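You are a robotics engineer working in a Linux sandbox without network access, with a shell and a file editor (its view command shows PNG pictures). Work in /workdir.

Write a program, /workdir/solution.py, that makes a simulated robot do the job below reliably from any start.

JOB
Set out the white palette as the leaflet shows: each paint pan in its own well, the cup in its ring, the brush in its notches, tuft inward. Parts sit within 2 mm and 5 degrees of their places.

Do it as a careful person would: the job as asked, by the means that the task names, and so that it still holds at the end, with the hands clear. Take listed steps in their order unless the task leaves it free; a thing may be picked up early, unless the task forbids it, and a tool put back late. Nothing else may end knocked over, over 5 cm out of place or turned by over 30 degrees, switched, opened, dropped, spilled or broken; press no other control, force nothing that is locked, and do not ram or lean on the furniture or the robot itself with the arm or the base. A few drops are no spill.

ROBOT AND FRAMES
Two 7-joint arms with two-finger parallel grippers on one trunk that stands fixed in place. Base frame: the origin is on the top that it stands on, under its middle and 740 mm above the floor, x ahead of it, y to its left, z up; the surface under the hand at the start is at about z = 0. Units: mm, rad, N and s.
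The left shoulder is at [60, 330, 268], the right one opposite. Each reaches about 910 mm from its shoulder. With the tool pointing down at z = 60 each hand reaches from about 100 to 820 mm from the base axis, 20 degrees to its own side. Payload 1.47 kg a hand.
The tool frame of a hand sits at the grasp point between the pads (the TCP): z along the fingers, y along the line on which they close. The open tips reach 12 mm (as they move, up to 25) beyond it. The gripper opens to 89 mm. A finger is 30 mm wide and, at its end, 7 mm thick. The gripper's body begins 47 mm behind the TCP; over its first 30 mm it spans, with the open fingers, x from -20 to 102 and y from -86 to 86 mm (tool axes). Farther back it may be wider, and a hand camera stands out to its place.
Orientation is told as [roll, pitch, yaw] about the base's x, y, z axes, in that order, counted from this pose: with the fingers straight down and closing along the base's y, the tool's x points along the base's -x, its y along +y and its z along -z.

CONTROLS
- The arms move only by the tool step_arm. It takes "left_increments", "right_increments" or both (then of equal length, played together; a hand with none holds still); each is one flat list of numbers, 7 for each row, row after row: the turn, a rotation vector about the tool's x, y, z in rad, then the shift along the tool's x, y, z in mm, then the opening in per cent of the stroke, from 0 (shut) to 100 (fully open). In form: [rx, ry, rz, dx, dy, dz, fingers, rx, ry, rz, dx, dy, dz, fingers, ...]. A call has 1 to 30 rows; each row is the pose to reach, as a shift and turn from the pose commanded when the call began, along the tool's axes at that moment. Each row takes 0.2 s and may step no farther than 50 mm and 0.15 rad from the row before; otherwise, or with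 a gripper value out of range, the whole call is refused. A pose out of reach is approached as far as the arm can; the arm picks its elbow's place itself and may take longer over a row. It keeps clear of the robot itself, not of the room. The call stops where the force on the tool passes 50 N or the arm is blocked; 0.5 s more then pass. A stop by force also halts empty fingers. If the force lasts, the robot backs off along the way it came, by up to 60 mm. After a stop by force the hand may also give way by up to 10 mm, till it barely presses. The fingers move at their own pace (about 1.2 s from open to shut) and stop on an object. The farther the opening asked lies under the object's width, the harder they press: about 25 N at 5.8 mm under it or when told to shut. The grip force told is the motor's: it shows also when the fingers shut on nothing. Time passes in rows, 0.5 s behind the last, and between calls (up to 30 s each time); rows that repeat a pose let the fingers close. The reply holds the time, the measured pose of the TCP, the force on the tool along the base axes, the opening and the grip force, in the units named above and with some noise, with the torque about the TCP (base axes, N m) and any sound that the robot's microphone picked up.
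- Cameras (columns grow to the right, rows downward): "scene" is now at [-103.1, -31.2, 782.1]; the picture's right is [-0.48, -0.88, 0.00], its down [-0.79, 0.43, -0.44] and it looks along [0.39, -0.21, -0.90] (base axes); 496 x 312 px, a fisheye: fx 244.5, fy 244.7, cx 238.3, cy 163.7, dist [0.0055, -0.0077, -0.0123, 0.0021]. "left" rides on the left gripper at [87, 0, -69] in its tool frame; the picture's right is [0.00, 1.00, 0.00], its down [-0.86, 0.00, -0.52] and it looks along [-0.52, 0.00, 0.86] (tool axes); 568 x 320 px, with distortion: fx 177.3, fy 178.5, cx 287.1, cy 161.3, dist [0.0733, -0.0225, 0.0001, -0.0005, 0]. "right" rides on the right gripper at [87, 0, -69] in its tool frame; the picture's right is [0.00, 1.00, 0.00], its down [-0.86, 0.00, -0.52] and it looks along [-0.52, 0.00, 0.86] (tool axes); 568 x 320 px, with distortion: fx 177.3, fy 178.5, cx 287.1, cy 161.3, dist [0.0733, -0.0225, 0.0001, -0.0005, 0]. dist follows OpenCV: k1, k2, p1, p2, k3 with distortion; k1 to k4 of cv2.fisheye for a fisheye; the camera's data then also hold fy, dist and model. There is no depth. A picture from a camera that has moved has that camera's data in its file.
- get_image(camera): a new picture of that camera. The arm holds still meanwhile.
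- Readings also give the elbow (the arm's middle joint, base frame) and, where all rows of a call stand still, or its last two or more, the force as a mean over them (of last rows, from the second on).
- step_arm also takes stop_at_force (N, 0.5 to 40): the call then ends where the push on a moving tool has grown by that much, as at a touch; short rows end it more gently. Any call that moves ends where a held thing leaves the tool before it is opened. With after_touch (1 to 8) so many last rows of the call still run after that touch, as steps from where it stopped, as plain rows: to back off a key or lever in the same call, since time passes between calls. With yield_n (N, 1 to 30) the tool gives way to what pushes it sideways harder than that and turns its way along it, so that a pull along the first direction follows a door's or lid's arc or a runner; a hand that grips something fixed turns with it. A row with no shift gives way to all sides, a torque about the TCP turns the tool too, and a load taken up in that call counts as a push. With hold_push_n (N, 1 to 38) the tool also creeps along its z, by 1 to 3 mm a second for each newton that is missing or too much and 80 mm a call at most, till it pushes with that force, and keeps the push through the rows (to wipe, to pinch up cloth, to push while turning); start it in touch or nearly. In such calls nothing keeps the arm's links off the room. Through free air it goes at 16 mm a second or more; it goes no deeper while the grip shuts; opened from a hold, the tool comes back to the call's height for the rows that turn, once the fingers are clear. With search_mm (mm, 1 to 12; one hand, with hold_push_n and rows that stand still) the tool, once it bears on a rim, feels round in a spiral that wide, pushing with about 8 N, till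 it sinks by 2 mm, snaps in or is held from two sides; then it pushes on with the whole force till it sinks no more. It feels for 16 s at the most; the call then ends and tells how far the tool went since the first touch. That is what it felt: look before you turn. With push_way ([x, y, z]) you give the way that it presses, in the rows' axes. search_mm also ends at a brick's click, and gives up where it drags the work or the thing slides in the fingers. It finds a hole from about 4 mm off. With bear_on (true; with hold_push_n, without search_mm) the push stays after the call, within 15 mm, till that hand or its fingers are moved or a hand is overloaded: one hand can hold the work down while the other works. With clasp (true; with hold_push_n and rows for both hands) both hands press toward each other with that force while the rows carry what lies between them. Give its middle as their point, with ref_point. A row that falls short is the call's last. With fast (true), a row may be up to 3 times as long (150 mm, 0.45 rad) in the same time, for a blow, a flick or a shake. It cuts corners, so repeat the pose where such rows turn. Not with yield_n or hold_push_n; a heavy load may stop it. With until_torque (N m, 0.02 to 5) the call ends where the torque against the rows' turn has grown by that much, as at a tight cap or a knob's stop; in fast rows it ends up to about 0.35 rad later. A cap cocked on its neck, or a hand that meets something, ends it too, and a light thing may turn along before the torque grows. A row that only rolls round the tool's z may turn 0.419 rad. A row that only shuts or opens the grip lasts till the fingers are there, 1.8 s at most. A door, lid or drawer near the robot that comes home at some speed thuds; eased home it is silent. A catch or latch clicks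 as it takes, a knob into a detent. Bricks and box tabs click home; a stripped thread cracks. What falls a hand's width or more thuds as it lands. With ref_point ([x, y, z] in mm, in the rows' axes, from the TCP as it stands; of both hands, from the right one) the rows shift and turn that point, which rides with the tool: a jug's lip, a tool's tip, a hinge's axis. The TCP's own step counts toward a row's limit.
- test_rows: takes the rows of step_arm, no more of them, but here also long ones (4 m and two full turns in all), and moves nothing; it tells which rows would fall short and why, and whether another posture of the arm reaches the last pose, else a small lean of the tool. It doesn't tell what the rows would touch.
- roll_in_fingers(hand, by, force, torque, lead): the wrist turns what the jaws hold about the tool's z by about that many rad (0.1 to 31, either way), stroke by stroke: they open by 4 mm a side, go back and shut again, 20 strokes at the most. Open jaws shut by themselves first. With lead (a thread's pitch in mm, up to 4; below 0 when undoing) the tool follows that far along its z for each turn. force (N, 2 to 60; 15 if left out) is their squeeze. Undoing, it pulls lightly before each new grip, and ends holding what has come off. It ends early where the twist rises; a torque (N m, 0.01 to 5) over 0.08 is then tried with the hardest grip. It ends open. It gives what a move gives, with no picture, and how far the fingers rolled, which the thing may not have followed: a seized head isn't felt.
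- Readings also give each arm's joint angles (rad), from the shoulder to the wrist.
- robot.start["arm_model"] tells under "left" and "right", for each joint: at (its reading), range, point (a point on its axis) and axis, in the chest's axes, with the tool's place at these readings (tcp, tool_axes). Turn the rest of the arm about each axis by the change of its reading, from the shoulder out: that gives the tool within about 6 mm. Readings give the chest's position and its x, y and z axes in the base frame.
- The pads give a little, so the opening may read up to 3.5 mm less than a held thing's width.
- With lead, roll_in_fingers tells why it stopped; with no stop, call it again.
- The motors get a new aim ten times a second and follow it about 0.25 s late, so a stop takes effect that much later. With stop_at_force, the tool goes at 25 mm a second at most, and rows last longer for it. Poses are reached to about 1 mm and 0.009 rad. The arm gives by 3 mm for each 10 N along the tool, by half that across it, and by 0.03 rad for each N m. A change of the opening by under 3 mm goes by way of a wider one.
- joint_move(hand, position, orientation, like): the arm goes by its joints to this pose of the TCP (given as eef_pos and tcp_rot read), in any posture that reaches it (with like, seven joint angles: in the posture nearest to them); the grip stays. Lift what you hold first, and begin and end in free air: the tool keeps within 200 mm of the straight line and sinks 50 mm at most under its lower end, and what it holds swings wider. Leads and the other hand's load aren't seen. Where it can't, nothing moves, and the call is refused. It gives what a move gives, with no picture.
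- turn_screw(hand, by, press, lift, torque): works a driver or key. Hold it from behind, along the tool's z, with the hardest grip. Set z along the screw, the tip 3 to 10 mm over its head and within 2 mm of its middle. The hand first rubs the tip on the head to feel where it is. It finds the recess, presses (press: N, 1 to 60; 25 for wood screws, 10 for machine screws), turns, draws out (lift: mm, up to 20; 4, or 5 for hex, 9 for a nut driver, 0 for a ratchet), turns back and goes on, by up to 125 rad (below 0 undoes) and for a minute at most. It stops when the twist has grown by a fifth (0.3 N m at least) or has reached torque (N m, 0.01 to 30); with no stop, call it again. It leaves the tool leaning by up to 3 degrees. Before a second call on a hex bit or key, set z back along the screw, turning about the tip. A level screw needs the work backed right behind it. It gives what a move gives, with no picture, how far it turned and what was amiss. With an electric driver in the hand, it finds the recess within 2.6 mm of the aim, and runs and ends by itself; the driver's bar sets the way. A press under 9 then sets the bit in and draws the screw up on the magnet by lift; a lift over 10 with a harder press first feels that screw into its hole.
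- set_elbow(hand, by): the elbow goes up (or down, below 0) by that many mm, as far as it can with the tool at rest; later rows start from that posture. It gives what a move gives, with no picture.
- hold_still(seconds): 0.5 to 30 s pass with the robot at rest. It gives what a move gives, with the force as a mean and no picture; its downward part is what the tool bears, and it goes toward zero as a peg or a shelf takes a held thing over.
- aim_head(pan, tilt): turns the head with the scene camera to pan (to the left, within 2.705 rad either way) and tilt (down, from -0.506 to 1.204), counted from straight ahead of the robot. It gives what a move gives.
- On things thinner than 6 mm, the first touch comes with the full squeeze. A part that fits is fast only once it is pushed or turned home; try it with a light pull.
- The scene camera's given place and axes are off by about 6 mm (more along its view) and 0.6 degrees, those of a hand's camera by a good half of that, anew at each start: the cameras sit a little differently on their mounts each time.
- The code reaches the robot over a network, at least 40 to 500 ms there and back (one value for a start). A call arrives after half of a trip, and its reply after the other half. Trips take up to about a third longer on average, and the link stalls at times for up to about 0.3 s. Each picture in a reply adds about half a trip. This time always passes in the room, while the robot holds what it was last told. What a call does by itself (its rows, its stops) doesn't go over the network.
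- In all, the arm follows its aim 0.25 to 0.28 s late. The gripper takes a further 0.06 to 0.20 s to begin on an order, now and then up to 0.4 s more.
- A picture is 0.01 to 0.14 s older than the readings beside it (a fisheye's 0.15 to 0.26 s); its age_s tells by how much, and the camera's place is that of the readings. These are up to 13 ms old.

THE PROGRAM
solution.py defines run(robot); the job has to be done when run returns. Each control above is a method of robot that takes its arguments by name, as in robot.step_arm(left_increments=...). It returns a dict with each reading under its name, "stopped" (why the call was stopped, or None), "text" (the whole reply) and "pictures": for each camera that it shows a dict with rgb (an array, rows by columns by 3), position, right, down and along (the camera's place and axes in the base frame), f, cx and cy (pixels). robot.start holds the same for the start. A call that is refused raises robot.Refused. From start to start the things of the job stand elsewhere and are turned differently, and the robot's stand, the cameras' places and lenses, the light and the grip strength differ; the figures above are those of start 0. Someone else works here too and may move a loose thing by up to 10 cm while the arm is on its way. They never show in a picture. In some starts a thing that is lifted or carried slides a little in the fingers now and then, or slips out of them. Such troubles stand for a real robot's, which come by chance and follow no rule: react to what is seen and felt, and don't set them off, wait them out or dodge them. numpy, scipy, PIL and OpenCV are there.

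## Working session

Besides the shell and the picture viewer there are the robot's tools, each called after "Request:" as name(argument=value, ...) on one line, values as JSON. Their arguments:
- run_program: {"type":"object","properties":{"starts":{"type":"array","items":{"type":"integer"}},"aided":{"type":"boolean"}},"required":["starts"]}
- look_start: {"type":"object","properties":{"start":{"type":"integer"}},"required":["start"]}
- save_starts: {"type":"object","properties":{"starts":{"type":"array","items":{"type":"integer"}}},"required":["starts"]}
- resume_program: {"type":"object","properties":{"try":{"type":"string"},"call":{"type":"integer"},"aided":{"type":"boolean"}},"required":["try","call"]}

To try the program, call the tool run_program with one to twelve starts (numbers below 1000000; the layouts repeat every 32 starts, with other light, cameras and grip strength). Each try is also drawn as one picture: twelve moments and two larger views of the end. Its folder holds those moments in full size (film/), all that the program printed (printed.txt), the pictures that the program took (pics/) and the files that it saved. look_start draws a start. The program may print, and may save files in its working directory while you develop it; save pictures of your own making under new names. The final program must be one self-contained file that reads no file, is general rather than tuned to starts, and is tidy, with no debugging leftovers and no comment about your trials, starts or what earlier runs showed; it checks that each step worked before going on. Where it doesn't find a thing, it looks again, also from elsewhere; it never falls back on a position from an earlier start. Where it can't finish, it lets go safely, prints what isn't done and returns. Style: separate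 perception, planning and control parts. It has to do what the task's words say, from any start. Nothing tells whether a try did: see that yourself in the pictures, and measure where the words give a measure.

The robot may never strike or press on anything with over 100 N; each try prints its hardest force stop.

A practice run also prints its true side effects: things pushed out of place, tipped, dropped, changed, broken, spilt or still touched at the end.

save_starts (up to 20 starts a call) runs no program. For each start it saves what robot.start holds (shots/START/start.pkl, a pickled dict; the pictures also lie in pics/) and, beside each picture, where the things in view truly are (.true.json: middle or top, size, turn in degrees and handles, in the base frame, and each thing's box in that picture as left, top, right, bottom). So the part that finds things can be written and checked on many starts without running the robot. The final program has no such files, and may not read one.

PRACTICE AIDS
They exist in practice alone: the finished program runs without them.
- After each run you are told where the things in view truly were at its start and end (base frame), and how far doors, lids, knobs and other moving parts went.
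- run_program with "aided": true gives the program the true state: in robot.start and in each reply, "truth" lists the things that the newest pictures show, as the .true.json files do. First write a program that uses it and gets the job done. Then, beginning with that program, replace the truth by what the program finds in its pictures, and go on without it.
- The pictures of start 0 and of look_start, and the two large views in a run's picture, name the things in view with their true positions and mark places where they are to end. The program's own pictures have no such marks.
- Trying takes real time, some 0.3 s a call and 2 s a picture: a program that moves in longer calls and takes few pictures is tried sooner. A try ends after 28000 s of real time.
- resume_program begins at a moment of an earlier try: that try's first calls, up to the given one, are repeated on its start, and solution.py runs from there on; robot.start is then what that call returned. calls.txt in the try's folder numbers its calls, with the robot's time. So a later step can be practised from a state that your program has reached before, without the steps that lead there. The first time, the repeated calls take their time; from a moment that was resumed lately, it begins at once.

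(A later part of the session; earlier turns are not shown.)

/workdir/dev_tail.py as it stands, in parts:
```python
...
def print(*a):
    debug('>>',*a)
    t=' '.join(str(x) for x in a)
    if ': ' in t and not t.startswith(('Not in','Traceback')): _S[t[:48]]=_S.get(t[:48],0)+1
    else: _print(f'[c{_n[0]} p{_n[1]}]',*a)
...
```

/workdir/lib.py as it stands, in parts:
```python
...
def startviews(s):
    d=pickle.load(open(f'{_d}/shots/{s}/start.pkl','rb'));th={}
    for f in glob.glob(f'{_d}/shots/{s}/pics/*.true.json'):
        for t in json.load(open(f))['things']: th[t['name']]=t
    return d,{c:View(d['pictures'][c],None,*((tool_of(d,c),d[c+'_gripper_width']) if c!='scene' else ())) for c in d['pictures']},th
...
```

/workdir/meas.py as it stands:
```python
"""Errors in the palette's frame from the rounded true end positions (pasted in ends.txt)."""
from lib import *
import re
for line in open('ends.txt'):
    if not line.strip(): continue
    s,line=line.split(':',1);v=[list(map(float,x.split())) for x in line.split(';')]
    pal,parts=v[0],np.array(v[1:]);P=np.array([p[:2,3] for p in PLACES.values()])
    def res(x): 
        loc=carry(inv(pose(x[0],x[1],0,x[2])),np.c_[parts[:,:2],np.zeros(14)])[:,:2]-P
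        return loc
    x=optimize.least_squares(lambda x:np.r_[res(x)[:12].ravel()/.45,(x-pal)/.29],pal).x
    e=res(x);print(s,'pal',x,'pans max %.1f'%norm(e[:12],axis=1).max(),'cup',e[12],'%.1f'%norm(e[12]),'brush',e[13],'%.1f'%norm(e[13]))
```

```bash
cd /workdir && cat leaf.py | head -60; cat runs/052_start23/pics/025_right.json; python - <<'EOF'
import json,glob,numpy as np
for f in sorted(glob.glob('/workdir/runs/052_start23/pics/*.json'))[:22]:
    d=json.load(open(f)); print(f.split('/')[-1], np.round(d['position']), np.round(d['along'],2))
EOF
```

```text
import pickle,cv2,numpy as np
from scipy.ndimage import map_coordinates
from scipy.optimize import least_squares
L=pickle.load(open('runs/004_start0/log.pkl','rb'))
# rough pixel of yellow, blue, teal, black
seed={0:[(350,166),(260,165),(347,142),(262,141)],1:[(356,182),(256,181),(351,155),(259,154)],3:[(331,179),(236,177),(330,153),(241,152)],4:[(346,191),(243,192),(341,165),(248,165)]}
W=np.array([[-112,0],[53,0],[-112,-50],[53,-50]],np.float32)
X,Y=np.meshgrid(np.arange(-145,145,.2),np.arange(85,-85,-.2));outs=[]
for i,s in seed.items():
    p=L[i]['pic'];K=np.array([[p['f'],0,p['cx']],[0,p['fy'],p['cy']],[0,0,1]])
    n=cv2.undistortPoints(np.float32(s)[:,None],K,p['dist'])[:,0]
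    H=cv2.getPerspectiveTransform(W,n)
    def px(H,x,y):
        P=np.stack([x,y,np.ones_like(x)],-1)@H.T
        return cv2.projectPoints((P/P[...,2:]).reshape(-1,3),np.zeros(3),np.zeros(3),K,p['dist'])[0].reshape(x.shape+(2,))
    im=p['rgb'].astype(float)
    def samp(uv): return np.stack([map_coordinates(im[...,c],[uv[...,1],uv[...,0]],order=3) for c in range(3)],-1)
    for it in range(4):
        a,b=[],[]
        for k in range(6):
            for y in(0,-50):
                x=-112+33*k;gx,gy=np.meshgrid(np.arange(-16,16.1,1.)+x,np.arange(-22,22.1,1.)+y);v=samp(px(H,gx,gy))
                bg=np.median(np.r_[v[0],v[-1],v[:,0],v[:,-1]],0);w=np.clip(np.linalg.norm(v-bg,axis=2)-8,0,25)
                c=np.array([(w*gx).sum(),(w*gy).sum()])/w.sum();a.append((x,y));q=H@[*c,1];b.append(q[:2]/q[2])
        # plate corners lend the homography its far side
        H=cv2.findHomography(np.array(a,float),np.array(b))[0]
    outs.append(samp(px(H,X,Y)))
im=np.clip(np.vstack([o[50:400] for o in outs])*1.8,0,255).astype(np.uint8)
im=np.ascontiguousarray(im[...,::-1])
for x in(-135,-122.5,-90,-20,-7,13.5,36.5,135):
    c=int((x+145)*5)
    for k in range(4):
        cv2.line(im,(c,k*350+10),(c,k*350+70),(0,255,255),1);cv2.line(im,(c,k*350+160),(c,k*350+200),(0,255,255),1)
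cv2.imwrite('v/a.png',im)
{"position": [251.4, 300.5, 400.0], "right": [0.8695, 0.494, -0.0012], "down": [0.494, -0.8695, -0.0015], "along": [-0.0018, 0.0007, -1.0], "f": 177.3, "cx": 287.1, "cy": 161.3, "fy": 178.5, "dist": [0.0733, -0.0225, 0.0001, -0.0005, 0], "model": "radial", "age_s": 0.123}000_left.json [302. -48. 362.] [ 0.52 -0.   -0.86]
000_right.json [ 331. -487.  417.] [ 0.52  0.   -0.86]
000_scene.json [-96.   3. 782.] [ 0.44  0.02 -0.9 ]
003_scene.json [-96.   3. 782.] [ 0.44  0.02 -0.9 ]
009_scene.json [-104.   47.  790.] [ 0.41  0.35 -0.84]
011_scene.json [-100.  -41.  790.] [ 0.44 -0.3  -0.84]
013_scene.json [-87.   0. 790.] [ 0.54  0.   -0.84]
025_right.json [251. 300. 400.] [-0.  0. -1.]
028_right.json [251.  90. 401.] [-0.  0. -1.]
030_right.json [183.  -1. 377.] [ 0.17 -0.3  -0.94]
033_right.json [ 319. -212.  376.] [-0.17 -0.3  -0.94]
036_right.json [ 255. -118.  276.] [ 0.  0. -1.]
040_right.json [ 330. -161.  180.] [-0.41  0.23 -0.88]
044_right.json [ 242. -205.  276.] [-0.   -0.01 -1.  ]
046_right.json [303. -99. 247.] [-0.24 -0.4  -0.88]
049_right.json [ 199. -279.  180.] [ 0.24  0.41 -0.88]
051_right.json [ 304. -310.  246.] [-0.24  0.41 -0.88]
056_left.json [ 243. -205.  200.] [-0.  0. -1.]
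062_left.json [ 348. -146.  245.] [-0.41 -0.23 -0.88]
065_left.json [ 303. -312.  246.] [-0.24  0.4  -0.88]
071_left.json [ 136. -146.  246.] [ 0.4  -0.23 -0.88]
078_left.json [ 243. -119.  178.] [-0.   -0.47 -0.88]
```

Request:
save_starts(starts=[21,22,23,24,25,26,27,28,29,30])

```text
shots/21: start.pkl, pics/000_scene.true.json, pics/000_right.true.json, pics/000_left.true.json
shots/22: start.pkl, pics/000_scene.true.json, pics/000_right.true.json, pics/000_left.true.json
shots/23: start.pkl, pics/000_scene.true.json, pics/000_right.true.json, pics/000_left.true.json
shots/24: start.pkl, pics/000_scene.true.json, pics/000_right.true.json, pics/000_left.true.json
shots/25: start.pkl, pics/000_scene.true.json, pics/000_right.true.json, pics/000_left.true.json
shots/26: start.pkl, pics/000_scene.true.json, pics/000_right.true.json, pics/000_left.true.json
shots/27: start.pkl, pics/000_scene.true.json, pics/000_right.true.json, pics/000_left.true.json
shots/28: start.pkl, pics/000_scene.true.json, pics/000_right.true.json, pics/000_left.true.json
shots/29: start.pkl, pics/000_scene.true.json, pics/000_right.true.json, pics/000_left.true.json
shots/30: start.pkl, pics/000_scene.true.json, pics/000_right.true.json, pics/000_left.true.json
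```

```bash
cd /workdir && python - <<'EOF'
import json
d=json.load(open('shots/23/pics/000_scene.true.json'))
print(type(d)); 
for t in (d if isinstance(d,list) else d.get('things',d)): print(t)
EOF
```

```text
<class 'dict'>
{'name': 'watercolour palette', 'centre': [252.0, -117.0, 15.0], 'size': [270.0, 150.0, 30.0], 'yaw': 23.0, 'tilt': 0, 'foot_top_z': [0.0, 30.0], 'box': [241, 136, 310, 218]}
{'name': 'yellow paint pan', 'centre': [150.0, 284.0, 6.0], 'size': [19.0, 30.0, 11.0], 'yaw': 47.0, 'tilt': 0, 'foot_top_z': [0.0, 11.0], 'box': [151, 191, 162, 202]}
{'name': 'orange paint pan', 'centre': [527.0, 218.0, 6.0], 'size': [19.0, 30.0, 11.0], 'yaw': 54.0, 'tilt': 0, 'foot_top_z': [0.0, 11.0]}
{'name': 'red paint pan', 'centre': [414.0, -361.0, 6.0], 'size': [19.0, 30.0, 11.0], 'yaw': 60.0, 'tilt': 0, 'foot_top_z': [0.0, 11.0]}
{'name': 'pink paint pan', 'centre': [110.0, 177.0, 6.0], 'size': [19.0, 30.0, 11.0], 'yaw': 138.0, 'tilt': 0, 'foot_top_z': [0.0, 11.0], 'box': [180, 205, 191, 215]}
{'name': 'purple paint pan', 'centre': [505.0, -430.0, 6.0], 'size': [19.0, 30.0, 11.0], 'yaw': -36.0, 'tilt': 0, 'foot_top_z': [0.0, 11.0]}
{'name': 'blue paint pan', 'centre': [245.0, -478.0, 6.0], 'size': [19.0, 30.0, 11.0], 'yaw': 102.0, 'tilt': 0, 'foot_top_z': [0.0, 11.0]}
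{'name': 'teal paint pan', 'centre': [56.0, -197.0, 6.0], 'size': [19.0, 30.0, 11.0], 'yaw': -169.0, 'tilt': 0, 'foot_top_z': [0.0, 11.0], 'box': [294, 228, 304, 236]}
{'name': 'green paint pan', 'centre': [290.0, -326.0, 6.0], 'size': [19.0, 30.0, 11.0], 'yaw': -67.0, 'tilt': 0, 'foot_top_z': [0.0, 11.0], 'box': [326, 164, 334, 173]}
{'name': 'beige paint pan', 'centre': [262.0, 188.0, 6.0], 'size': [19.0, 30.0, 11.0], 'yaw': -108.0, 'tilt': 0, 'foot_top_z': [0.0, 11.0]}
{'name': 'brown paint pan', 'centre': [374.0, 170.0, 6.0], 'size': [19.0, 30.0, 11.0], 'yaw': 23.0, 'tilt': 0, 'foot_top_z': [0.0, 11.0]}
{'name': 'grey paint pan', 'centre': [477.0, 164.0, 6.0], 'size': [19.0, 30.0, 11.0], 'yaw': -169.0, 'tilt': 0, 'foot_top_z': [0.0, 11.0]}
{'name': 'black paint pan', 'centre': [241.0, -398.0, 6.0], 'size': [19.0, 30.0, 11.0], 'yaw': -76.0, 'tilt': 0, 'foot_top_z': [0.0, 11.0]}
{'name': 'small water cup', 'centre': [306.0, 103.0, 17.0], 'size': [40.0, 40.0, 34.0], 'yaw': -179.0, 'tilt': 0, 'foot_top_z': [0.0, 34.0], 'box': [207, 149, 219, 164]}
{'name': 'watercolour brush', 'centre': [356.0, -351.0, 15.0], 'size': [9.0, 9.0, 159.0], 'yaw': 10.0, 'tilt': 90, 'foot_top_z': [10.0, 21.0], 'box': [317, 148, 352, 155]}
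{'name': 'palette leaflet', 'centre': [576.0, -94.0, 133.0], 'size': [420.0, 193.0, 265.0], 'yaw': -92.0, 'tilt': 0, 'foot_top_z': [0.0, 265.0], 'box': [212, 41, 338, 128]}
```

```bash
cd /workdir && cat > leafcheck.py <<'EOF'
import json,glob,numpy as np,cv2
def project(d,P):
    R=np.array([d['right'],d['down'],d['along']]);c=(P-d['position'])@R.T
    K=np.array([[d['f'],0,d['cx']],[0,d['fy'],d['cy']],[0,0,1]])
    if d['model']=='fisheye':
        uv=cv2.fisheye.projectPoints(c.reshape(-1,1,3),np.zeros(3),np.zeros(3),K,np.array(d['dist'],float))[0]
    else:
        uv=cv2.projectPoints(c.reshape(-1,3),np.zeros(3),np.zeros(3),K,np.array(d['dist'],float))[0]
    return uv.reshape(P.shape[:-1]+(2,)),c[...,2]
tiles=[]
for s in range(21,31):
    L=None
    for f in glob.glob(f'shots/{s}/pics/*.true.json'):
        d=json.load(open(f))
        for t in d.get('things',[]):
            if t['name']=='palette leaflet':L=t
    if L is None: print(s,'no leaflet');tiles.append(np.zeros((330,630,3),np.uint8));continue
    a=np.radians(L['yaw']);ex=np.array([np.cos(a),np.sin(a),0]);ey=np.array([-np.sin(a),np.cos(a),0]);c=np.array(L['centre'])
    foot=c*[1,1,0]-ey*L['size'][1]/2;up=ey*135+[0,0,265]
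    U,V=np.meshgrid(np.linspace(-210,210,630),np.linspace(1.0,0,330))
    P=foot+U[...,None]*ex+V[...,None]*up
    best=None
    for f in glob.glob(f'runs/052_start{s}/pics/*.json'):
        d=json.load(open(f));d['position']=np.array(d['position'])
        uv,z=project(d,P[::47,::70].copy());w,h=(496,312) if d['model']=='fisheye' else (568,320)
        if z.min()<50 or uv.min()<0 or uv[...,0].max()>w or uv[...,1].max()>h: continue
        area=cv2.contourArea(np.float32([uv[0,0],uv[0,-1],uv[-1,-1],uv[-1,0]]))
        im=cv2.imread(f[:-5]+'.png');uv2,_=project(d,P[::4,::4].copy())
        t=cv2.remap(im,uv2[...,0].astype('f4'),uv2[...,1].astype('f4'),cv2.INTER_LINEAR)
        sc=area*cv2.Laplacian(t,cv2.CV_32F).std()
        if best is None or sc>best[0]:best=(sc,f,d)
    _,f,d=best;uv,_=project(d,P);im=cv2.imread(f[:-5]+'.png')
    t=cv2.remap(im,uv[...,0].astype('f4'),uv[...,1].astype('f4'),cv2.INTER_CUBIC)
    t=np.clip(t*(230/np.percentile(t,90)),0,255).astype(np.uint8)
    cv2.putText(t,str(s),(5,25),0,.9,(0,0,255),2);tiles.append(t);print(s,f)
cv2.imwrite('v/leaflets.png',np.vstack([np.hstack(tiles[i:i+2]) for i in range(0,10,2)]))
EOF
python leafcheck.py
```

```text
21 runs/052_start21/pics/000_left.json
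22 runs/052_start22/pics/011_scene.json
23 runs/052_start23/pics/009_scene.json
24 runs/052_start24/pics/011_scene.json
25 runs/052_start25/pics/000_left.json
26 runs/052_start26/pics/000_left.json
27 runs/052_start27/pics/011_scene.json
28 no leaflet
29 runs/052_start29/pics/011_scene.json
30 runs/052_start30/pics/000_left.json
```

View /workdir/v/leaflets.png

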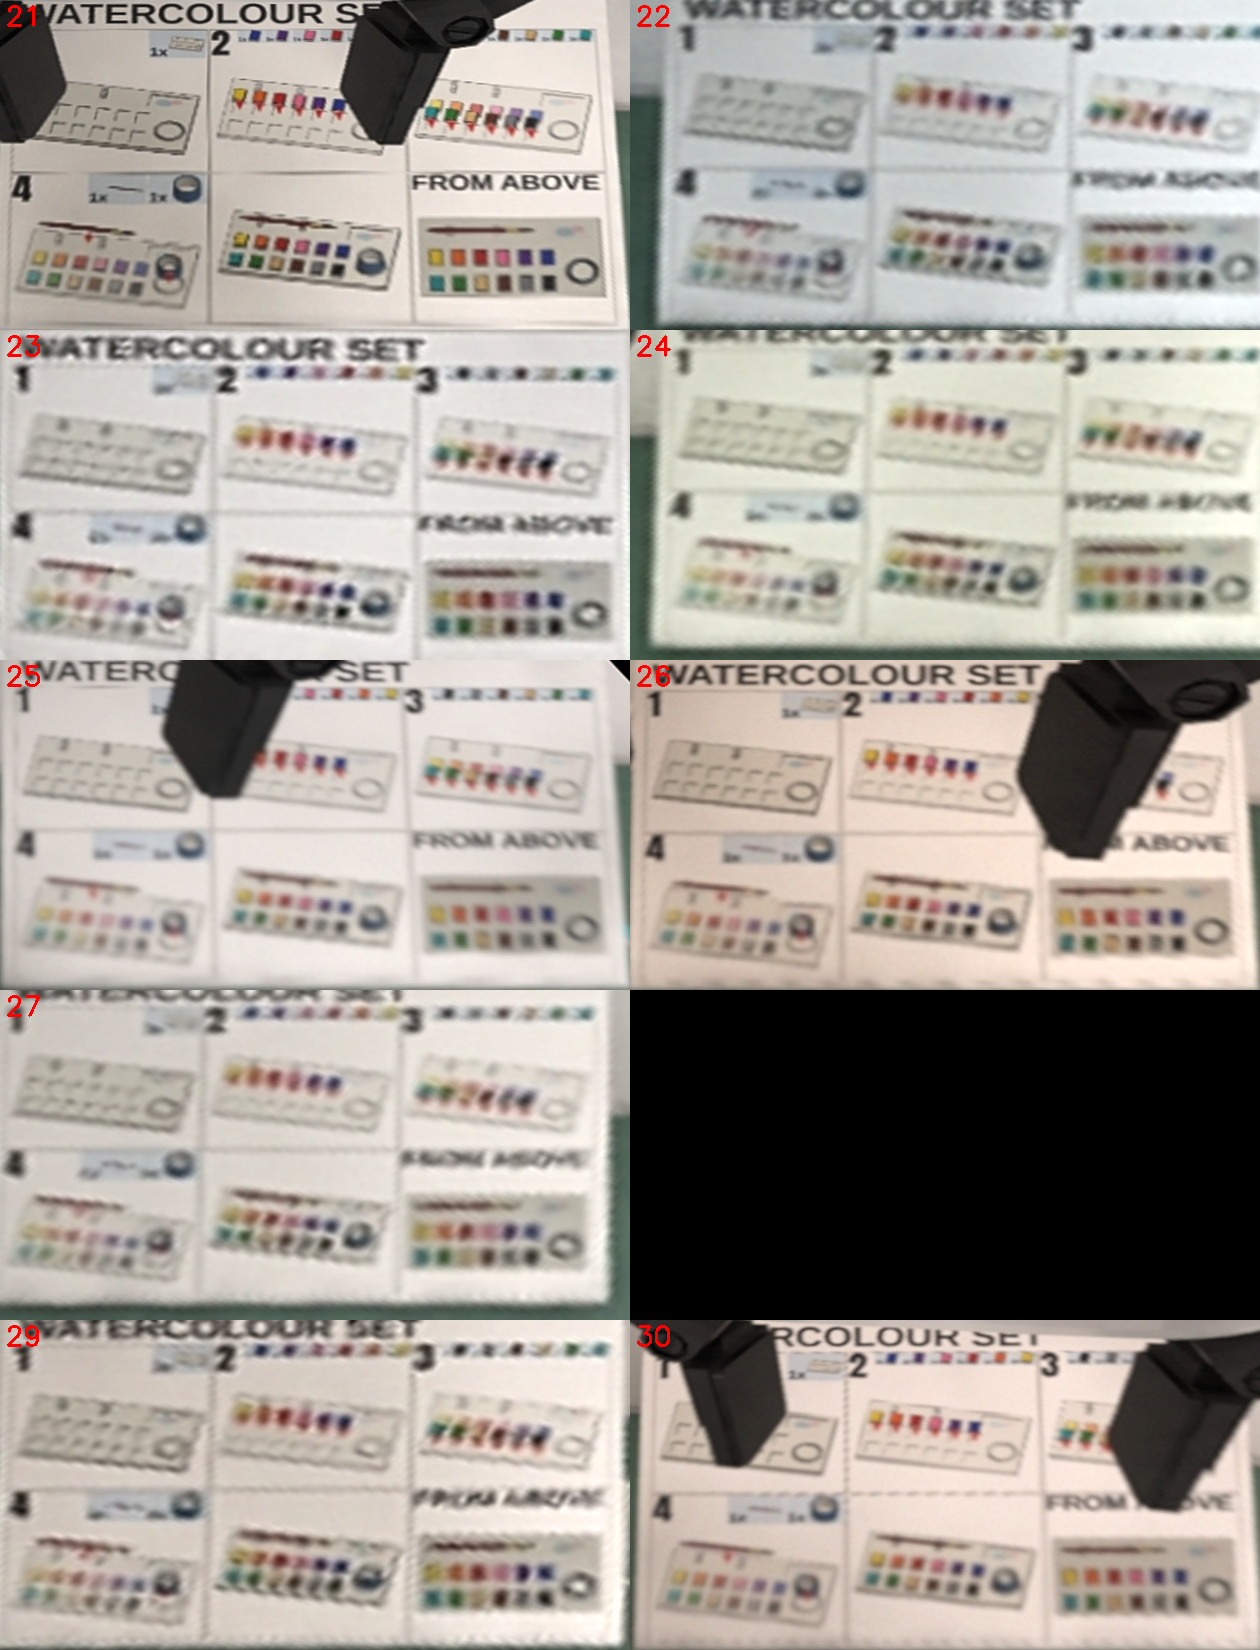

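View /workdir/runs/052_start28/film.png

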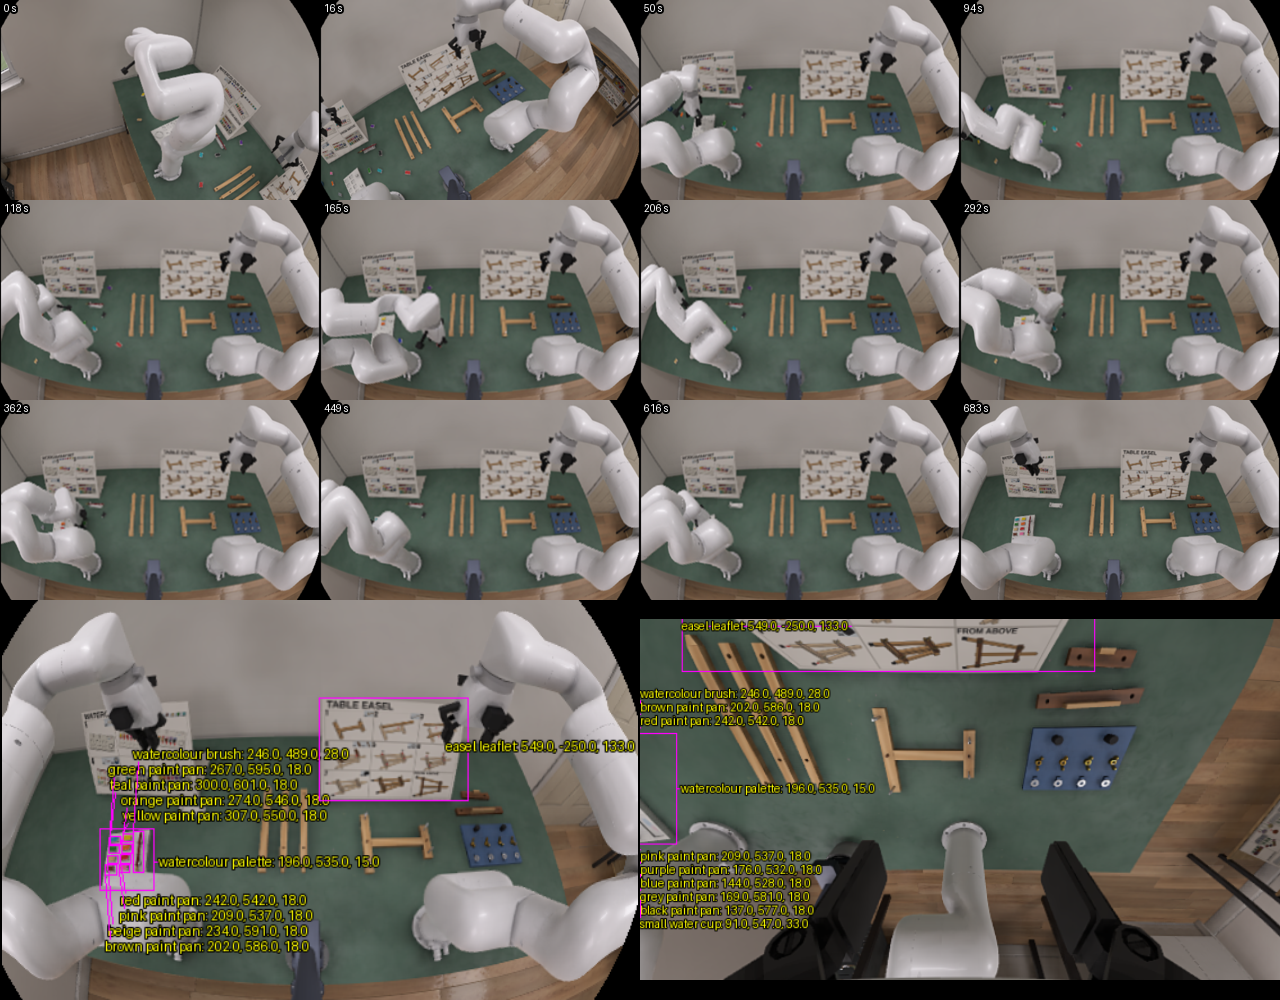

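Request:
run_program(starts=[31])

```text
start 31: the program ran to its end; ended at 851 s after 471 calls; force stops 0; side effects: none; picture: runs/054_start31/film.png
truly, at the start (base frame, mm): watercolour palette middle [232.0, -28.0, 15.0], turned 95.0 degrees; yellow paint pan middle [448.0, 250.0, 6.0], turned 167.0 degrees; orange paint pan middle [195.0, 170.0, 6.0], turned -99.0 degrees; pink paint pan middle [303.0, 236.0, 6.0], turned -110.0 degrees; purple paint pan middle [87.0, -212.0, 6.0], turned 81.0 degrees; blue paint pan middle [484.0, -380.0, 6.0], turned 172.0 degrees; teal paint pan middle [414.0, -233.0, 6.0], turned -105.0 degrees; green paint pan middle [187.0, -221.0, 6.0], turned -91.0 degrees; beige paint pan middle [348.0, 311.0, 6.0], turned -32.0 degrees; brown paint pan middle [186.0, 335.0, 6.0], turned -147.0 degrees; grey paint pan middle [95.0, 257.0, 6.0], turned -65.0 degrees; black paint pan middle [316.0, -319.0, 6.0], turned -98.0 degrees; small water cup middle [338.0, 168.0, 17.0], turned 120.0 degrees; watercolour brush middle [352.0, -207.0, 15.0], turned -1.0 degrees; palette leaflet middle [573.0, -2.0, 133.0], turned -85.0 degrees; easel mast middle [360.0, -480.0, 6.0], turned 0.0 degrees
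truly, at the end (base frame, mm): watercolour palette middle [232.0, -28.0, 15.0], turned 95.0 degrees; yellow paint pan middle [242.0, -140.0, 18.0], turned 96.0 degrees; orange paint pan middle [239.0, -107.0, 18.0], turned -85.0 degrees; red paint pan middle [237.0, -73.0, 18.0], turned 95.0 degrees; pink paint pan middle [233.0, -40.0, 18.0], turned -84.0 degrees; purple paint pan middle [230.0, -8.0, 18.0], turned -84.0 degrees; blue paint pan middle [227.0, 24.0, 18.0], turned -85.0 degrees; teal paint pan middle [293.0, -134.0, 18.0], turned -85.0 degrees; green paint pan middle [289.0, -102.0, 18.0], turned -85.0 degrees; beige paint pan middle [286.0, -69.0, 18.0], turned -85.0 degrees; brown paint pan middle [283.0, -36.0, 18.0], turned 95.0 degrees; grey paint pan middle [280.0, -3.0, 18.0], turned -85.0 degrees; black paint pan middle [277.0, 30.0, 18.0], turned -84.0 degrees; small water cup middle [250.0, 78.0, 33.0], turned 125.0 degrees; watercolour brush middle [184.0, -76.0, 28.0], turned 5.0 degrees; brush rest middle [351.0, -222.0, 9.0], turned -91.0 degrees
blue: the fingers did not close on it
The palette is set out.
```

```bash
cd /workdir && echo "31:232 -28 95;242 -140;239 -107;237 -73;233 -40;230 -8;227 24;293 -134;289 -102;286 -69;283 -36;280 -3;277 30;250 78;184 -76" >> ends.txt && python meas.py | tail -11; cmp solution.py final_v2.py && echo same; grep -n "open(\|pickle\|truth\|imwrite\|np.load\|np.save" solution.py
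```

```text
21 pal [179.1  114.78 -92.78] pans max 0.9 cup [-0.83  0.83] 1.2 brush [ 0.26 -1.12] 1.1
22 pal [214.36   6.85  86.26] pans max 0.9 cup [ 0.2  -0.97] 1.0 brush [ 0.69 -0.29] 0.7
23 pal [ 242.27 -205.91   26.78] pans max 1.1 cup [0.82 0.27] 0.9 brush [-0.02  0.97] 1.0
24 pal [222.58 131.62  -5.67] pans max 0.7 cup [-0.35 -0.62] 0.7 brush [ 1.13 -0.51] 1.2
25 pal [225.83  76.3  -89.75] pans max 0.9 cup [-0.82 -0.28] 0.9 brush [-0.47  0.36] 0.6
26 pal [318.81 100.28 -99.82] pans max 1.3 cup [ 0.5  -0.55] 0.7 brush [-0.16 -0.41] 0.4
27 pal [243.78  79.94 134.52] pans max 1.0 cup [-0.35  0.09] 0.4 brush [ 0.74 -0.93] 1.2
28 pal [ 196.05  534.94 -171.92] pans max 0.8 cup [-0.69  0.29] 0.7 brush [0.01 0.51] 0.5
29 pal [294.79  80.48 -90.01] pans max 1.0 cup [ 0.49 -0.78] 0.9 brush [0.48 0.21] 0.5
30 pal [ 239.91  -89.91 -174.11] pans max 0.8 cup [-0.28  0.41] 0.5 brush [-0.01 -0.23] 0.2
31 pal [232.01 -27.84  95.37] pans max 1.0 cup [ 0.69 -0.82] 1.1 brush [-0.46  0.31] 0.6
same
867:    def is_open(self, frame):
1062:        return [place for place in suggest_blue_lumps(view, view.surroundings(260, 2)) if self.room.is_open(place)]
1071:        if view.range_to(guess) > 520 or unit(view.origin - top)[2] < 0.45 or not self.room.is_open(guess):
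```

View /workdir/runs/054_start31/film.png

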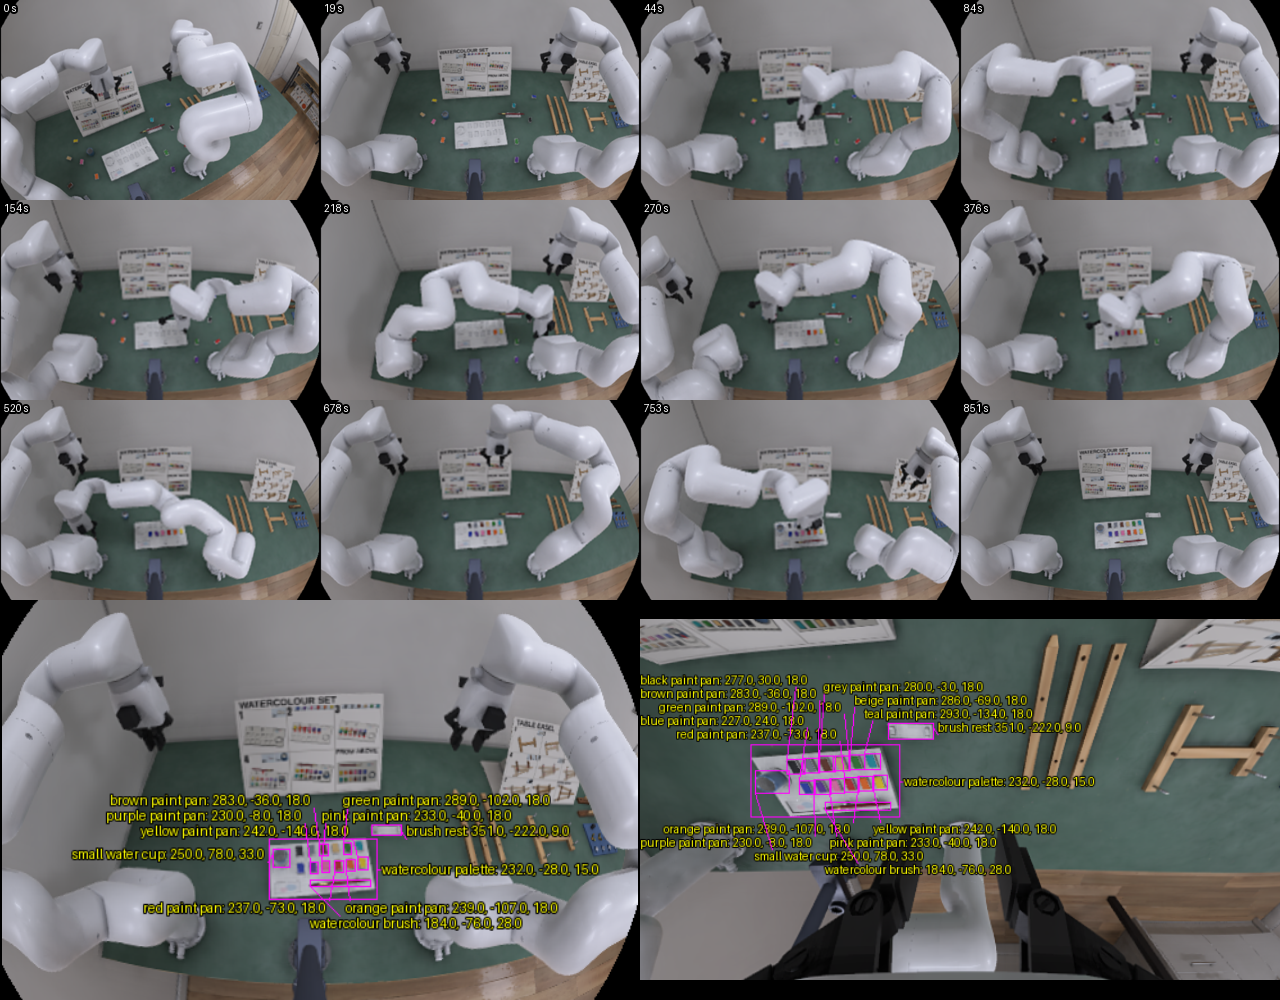

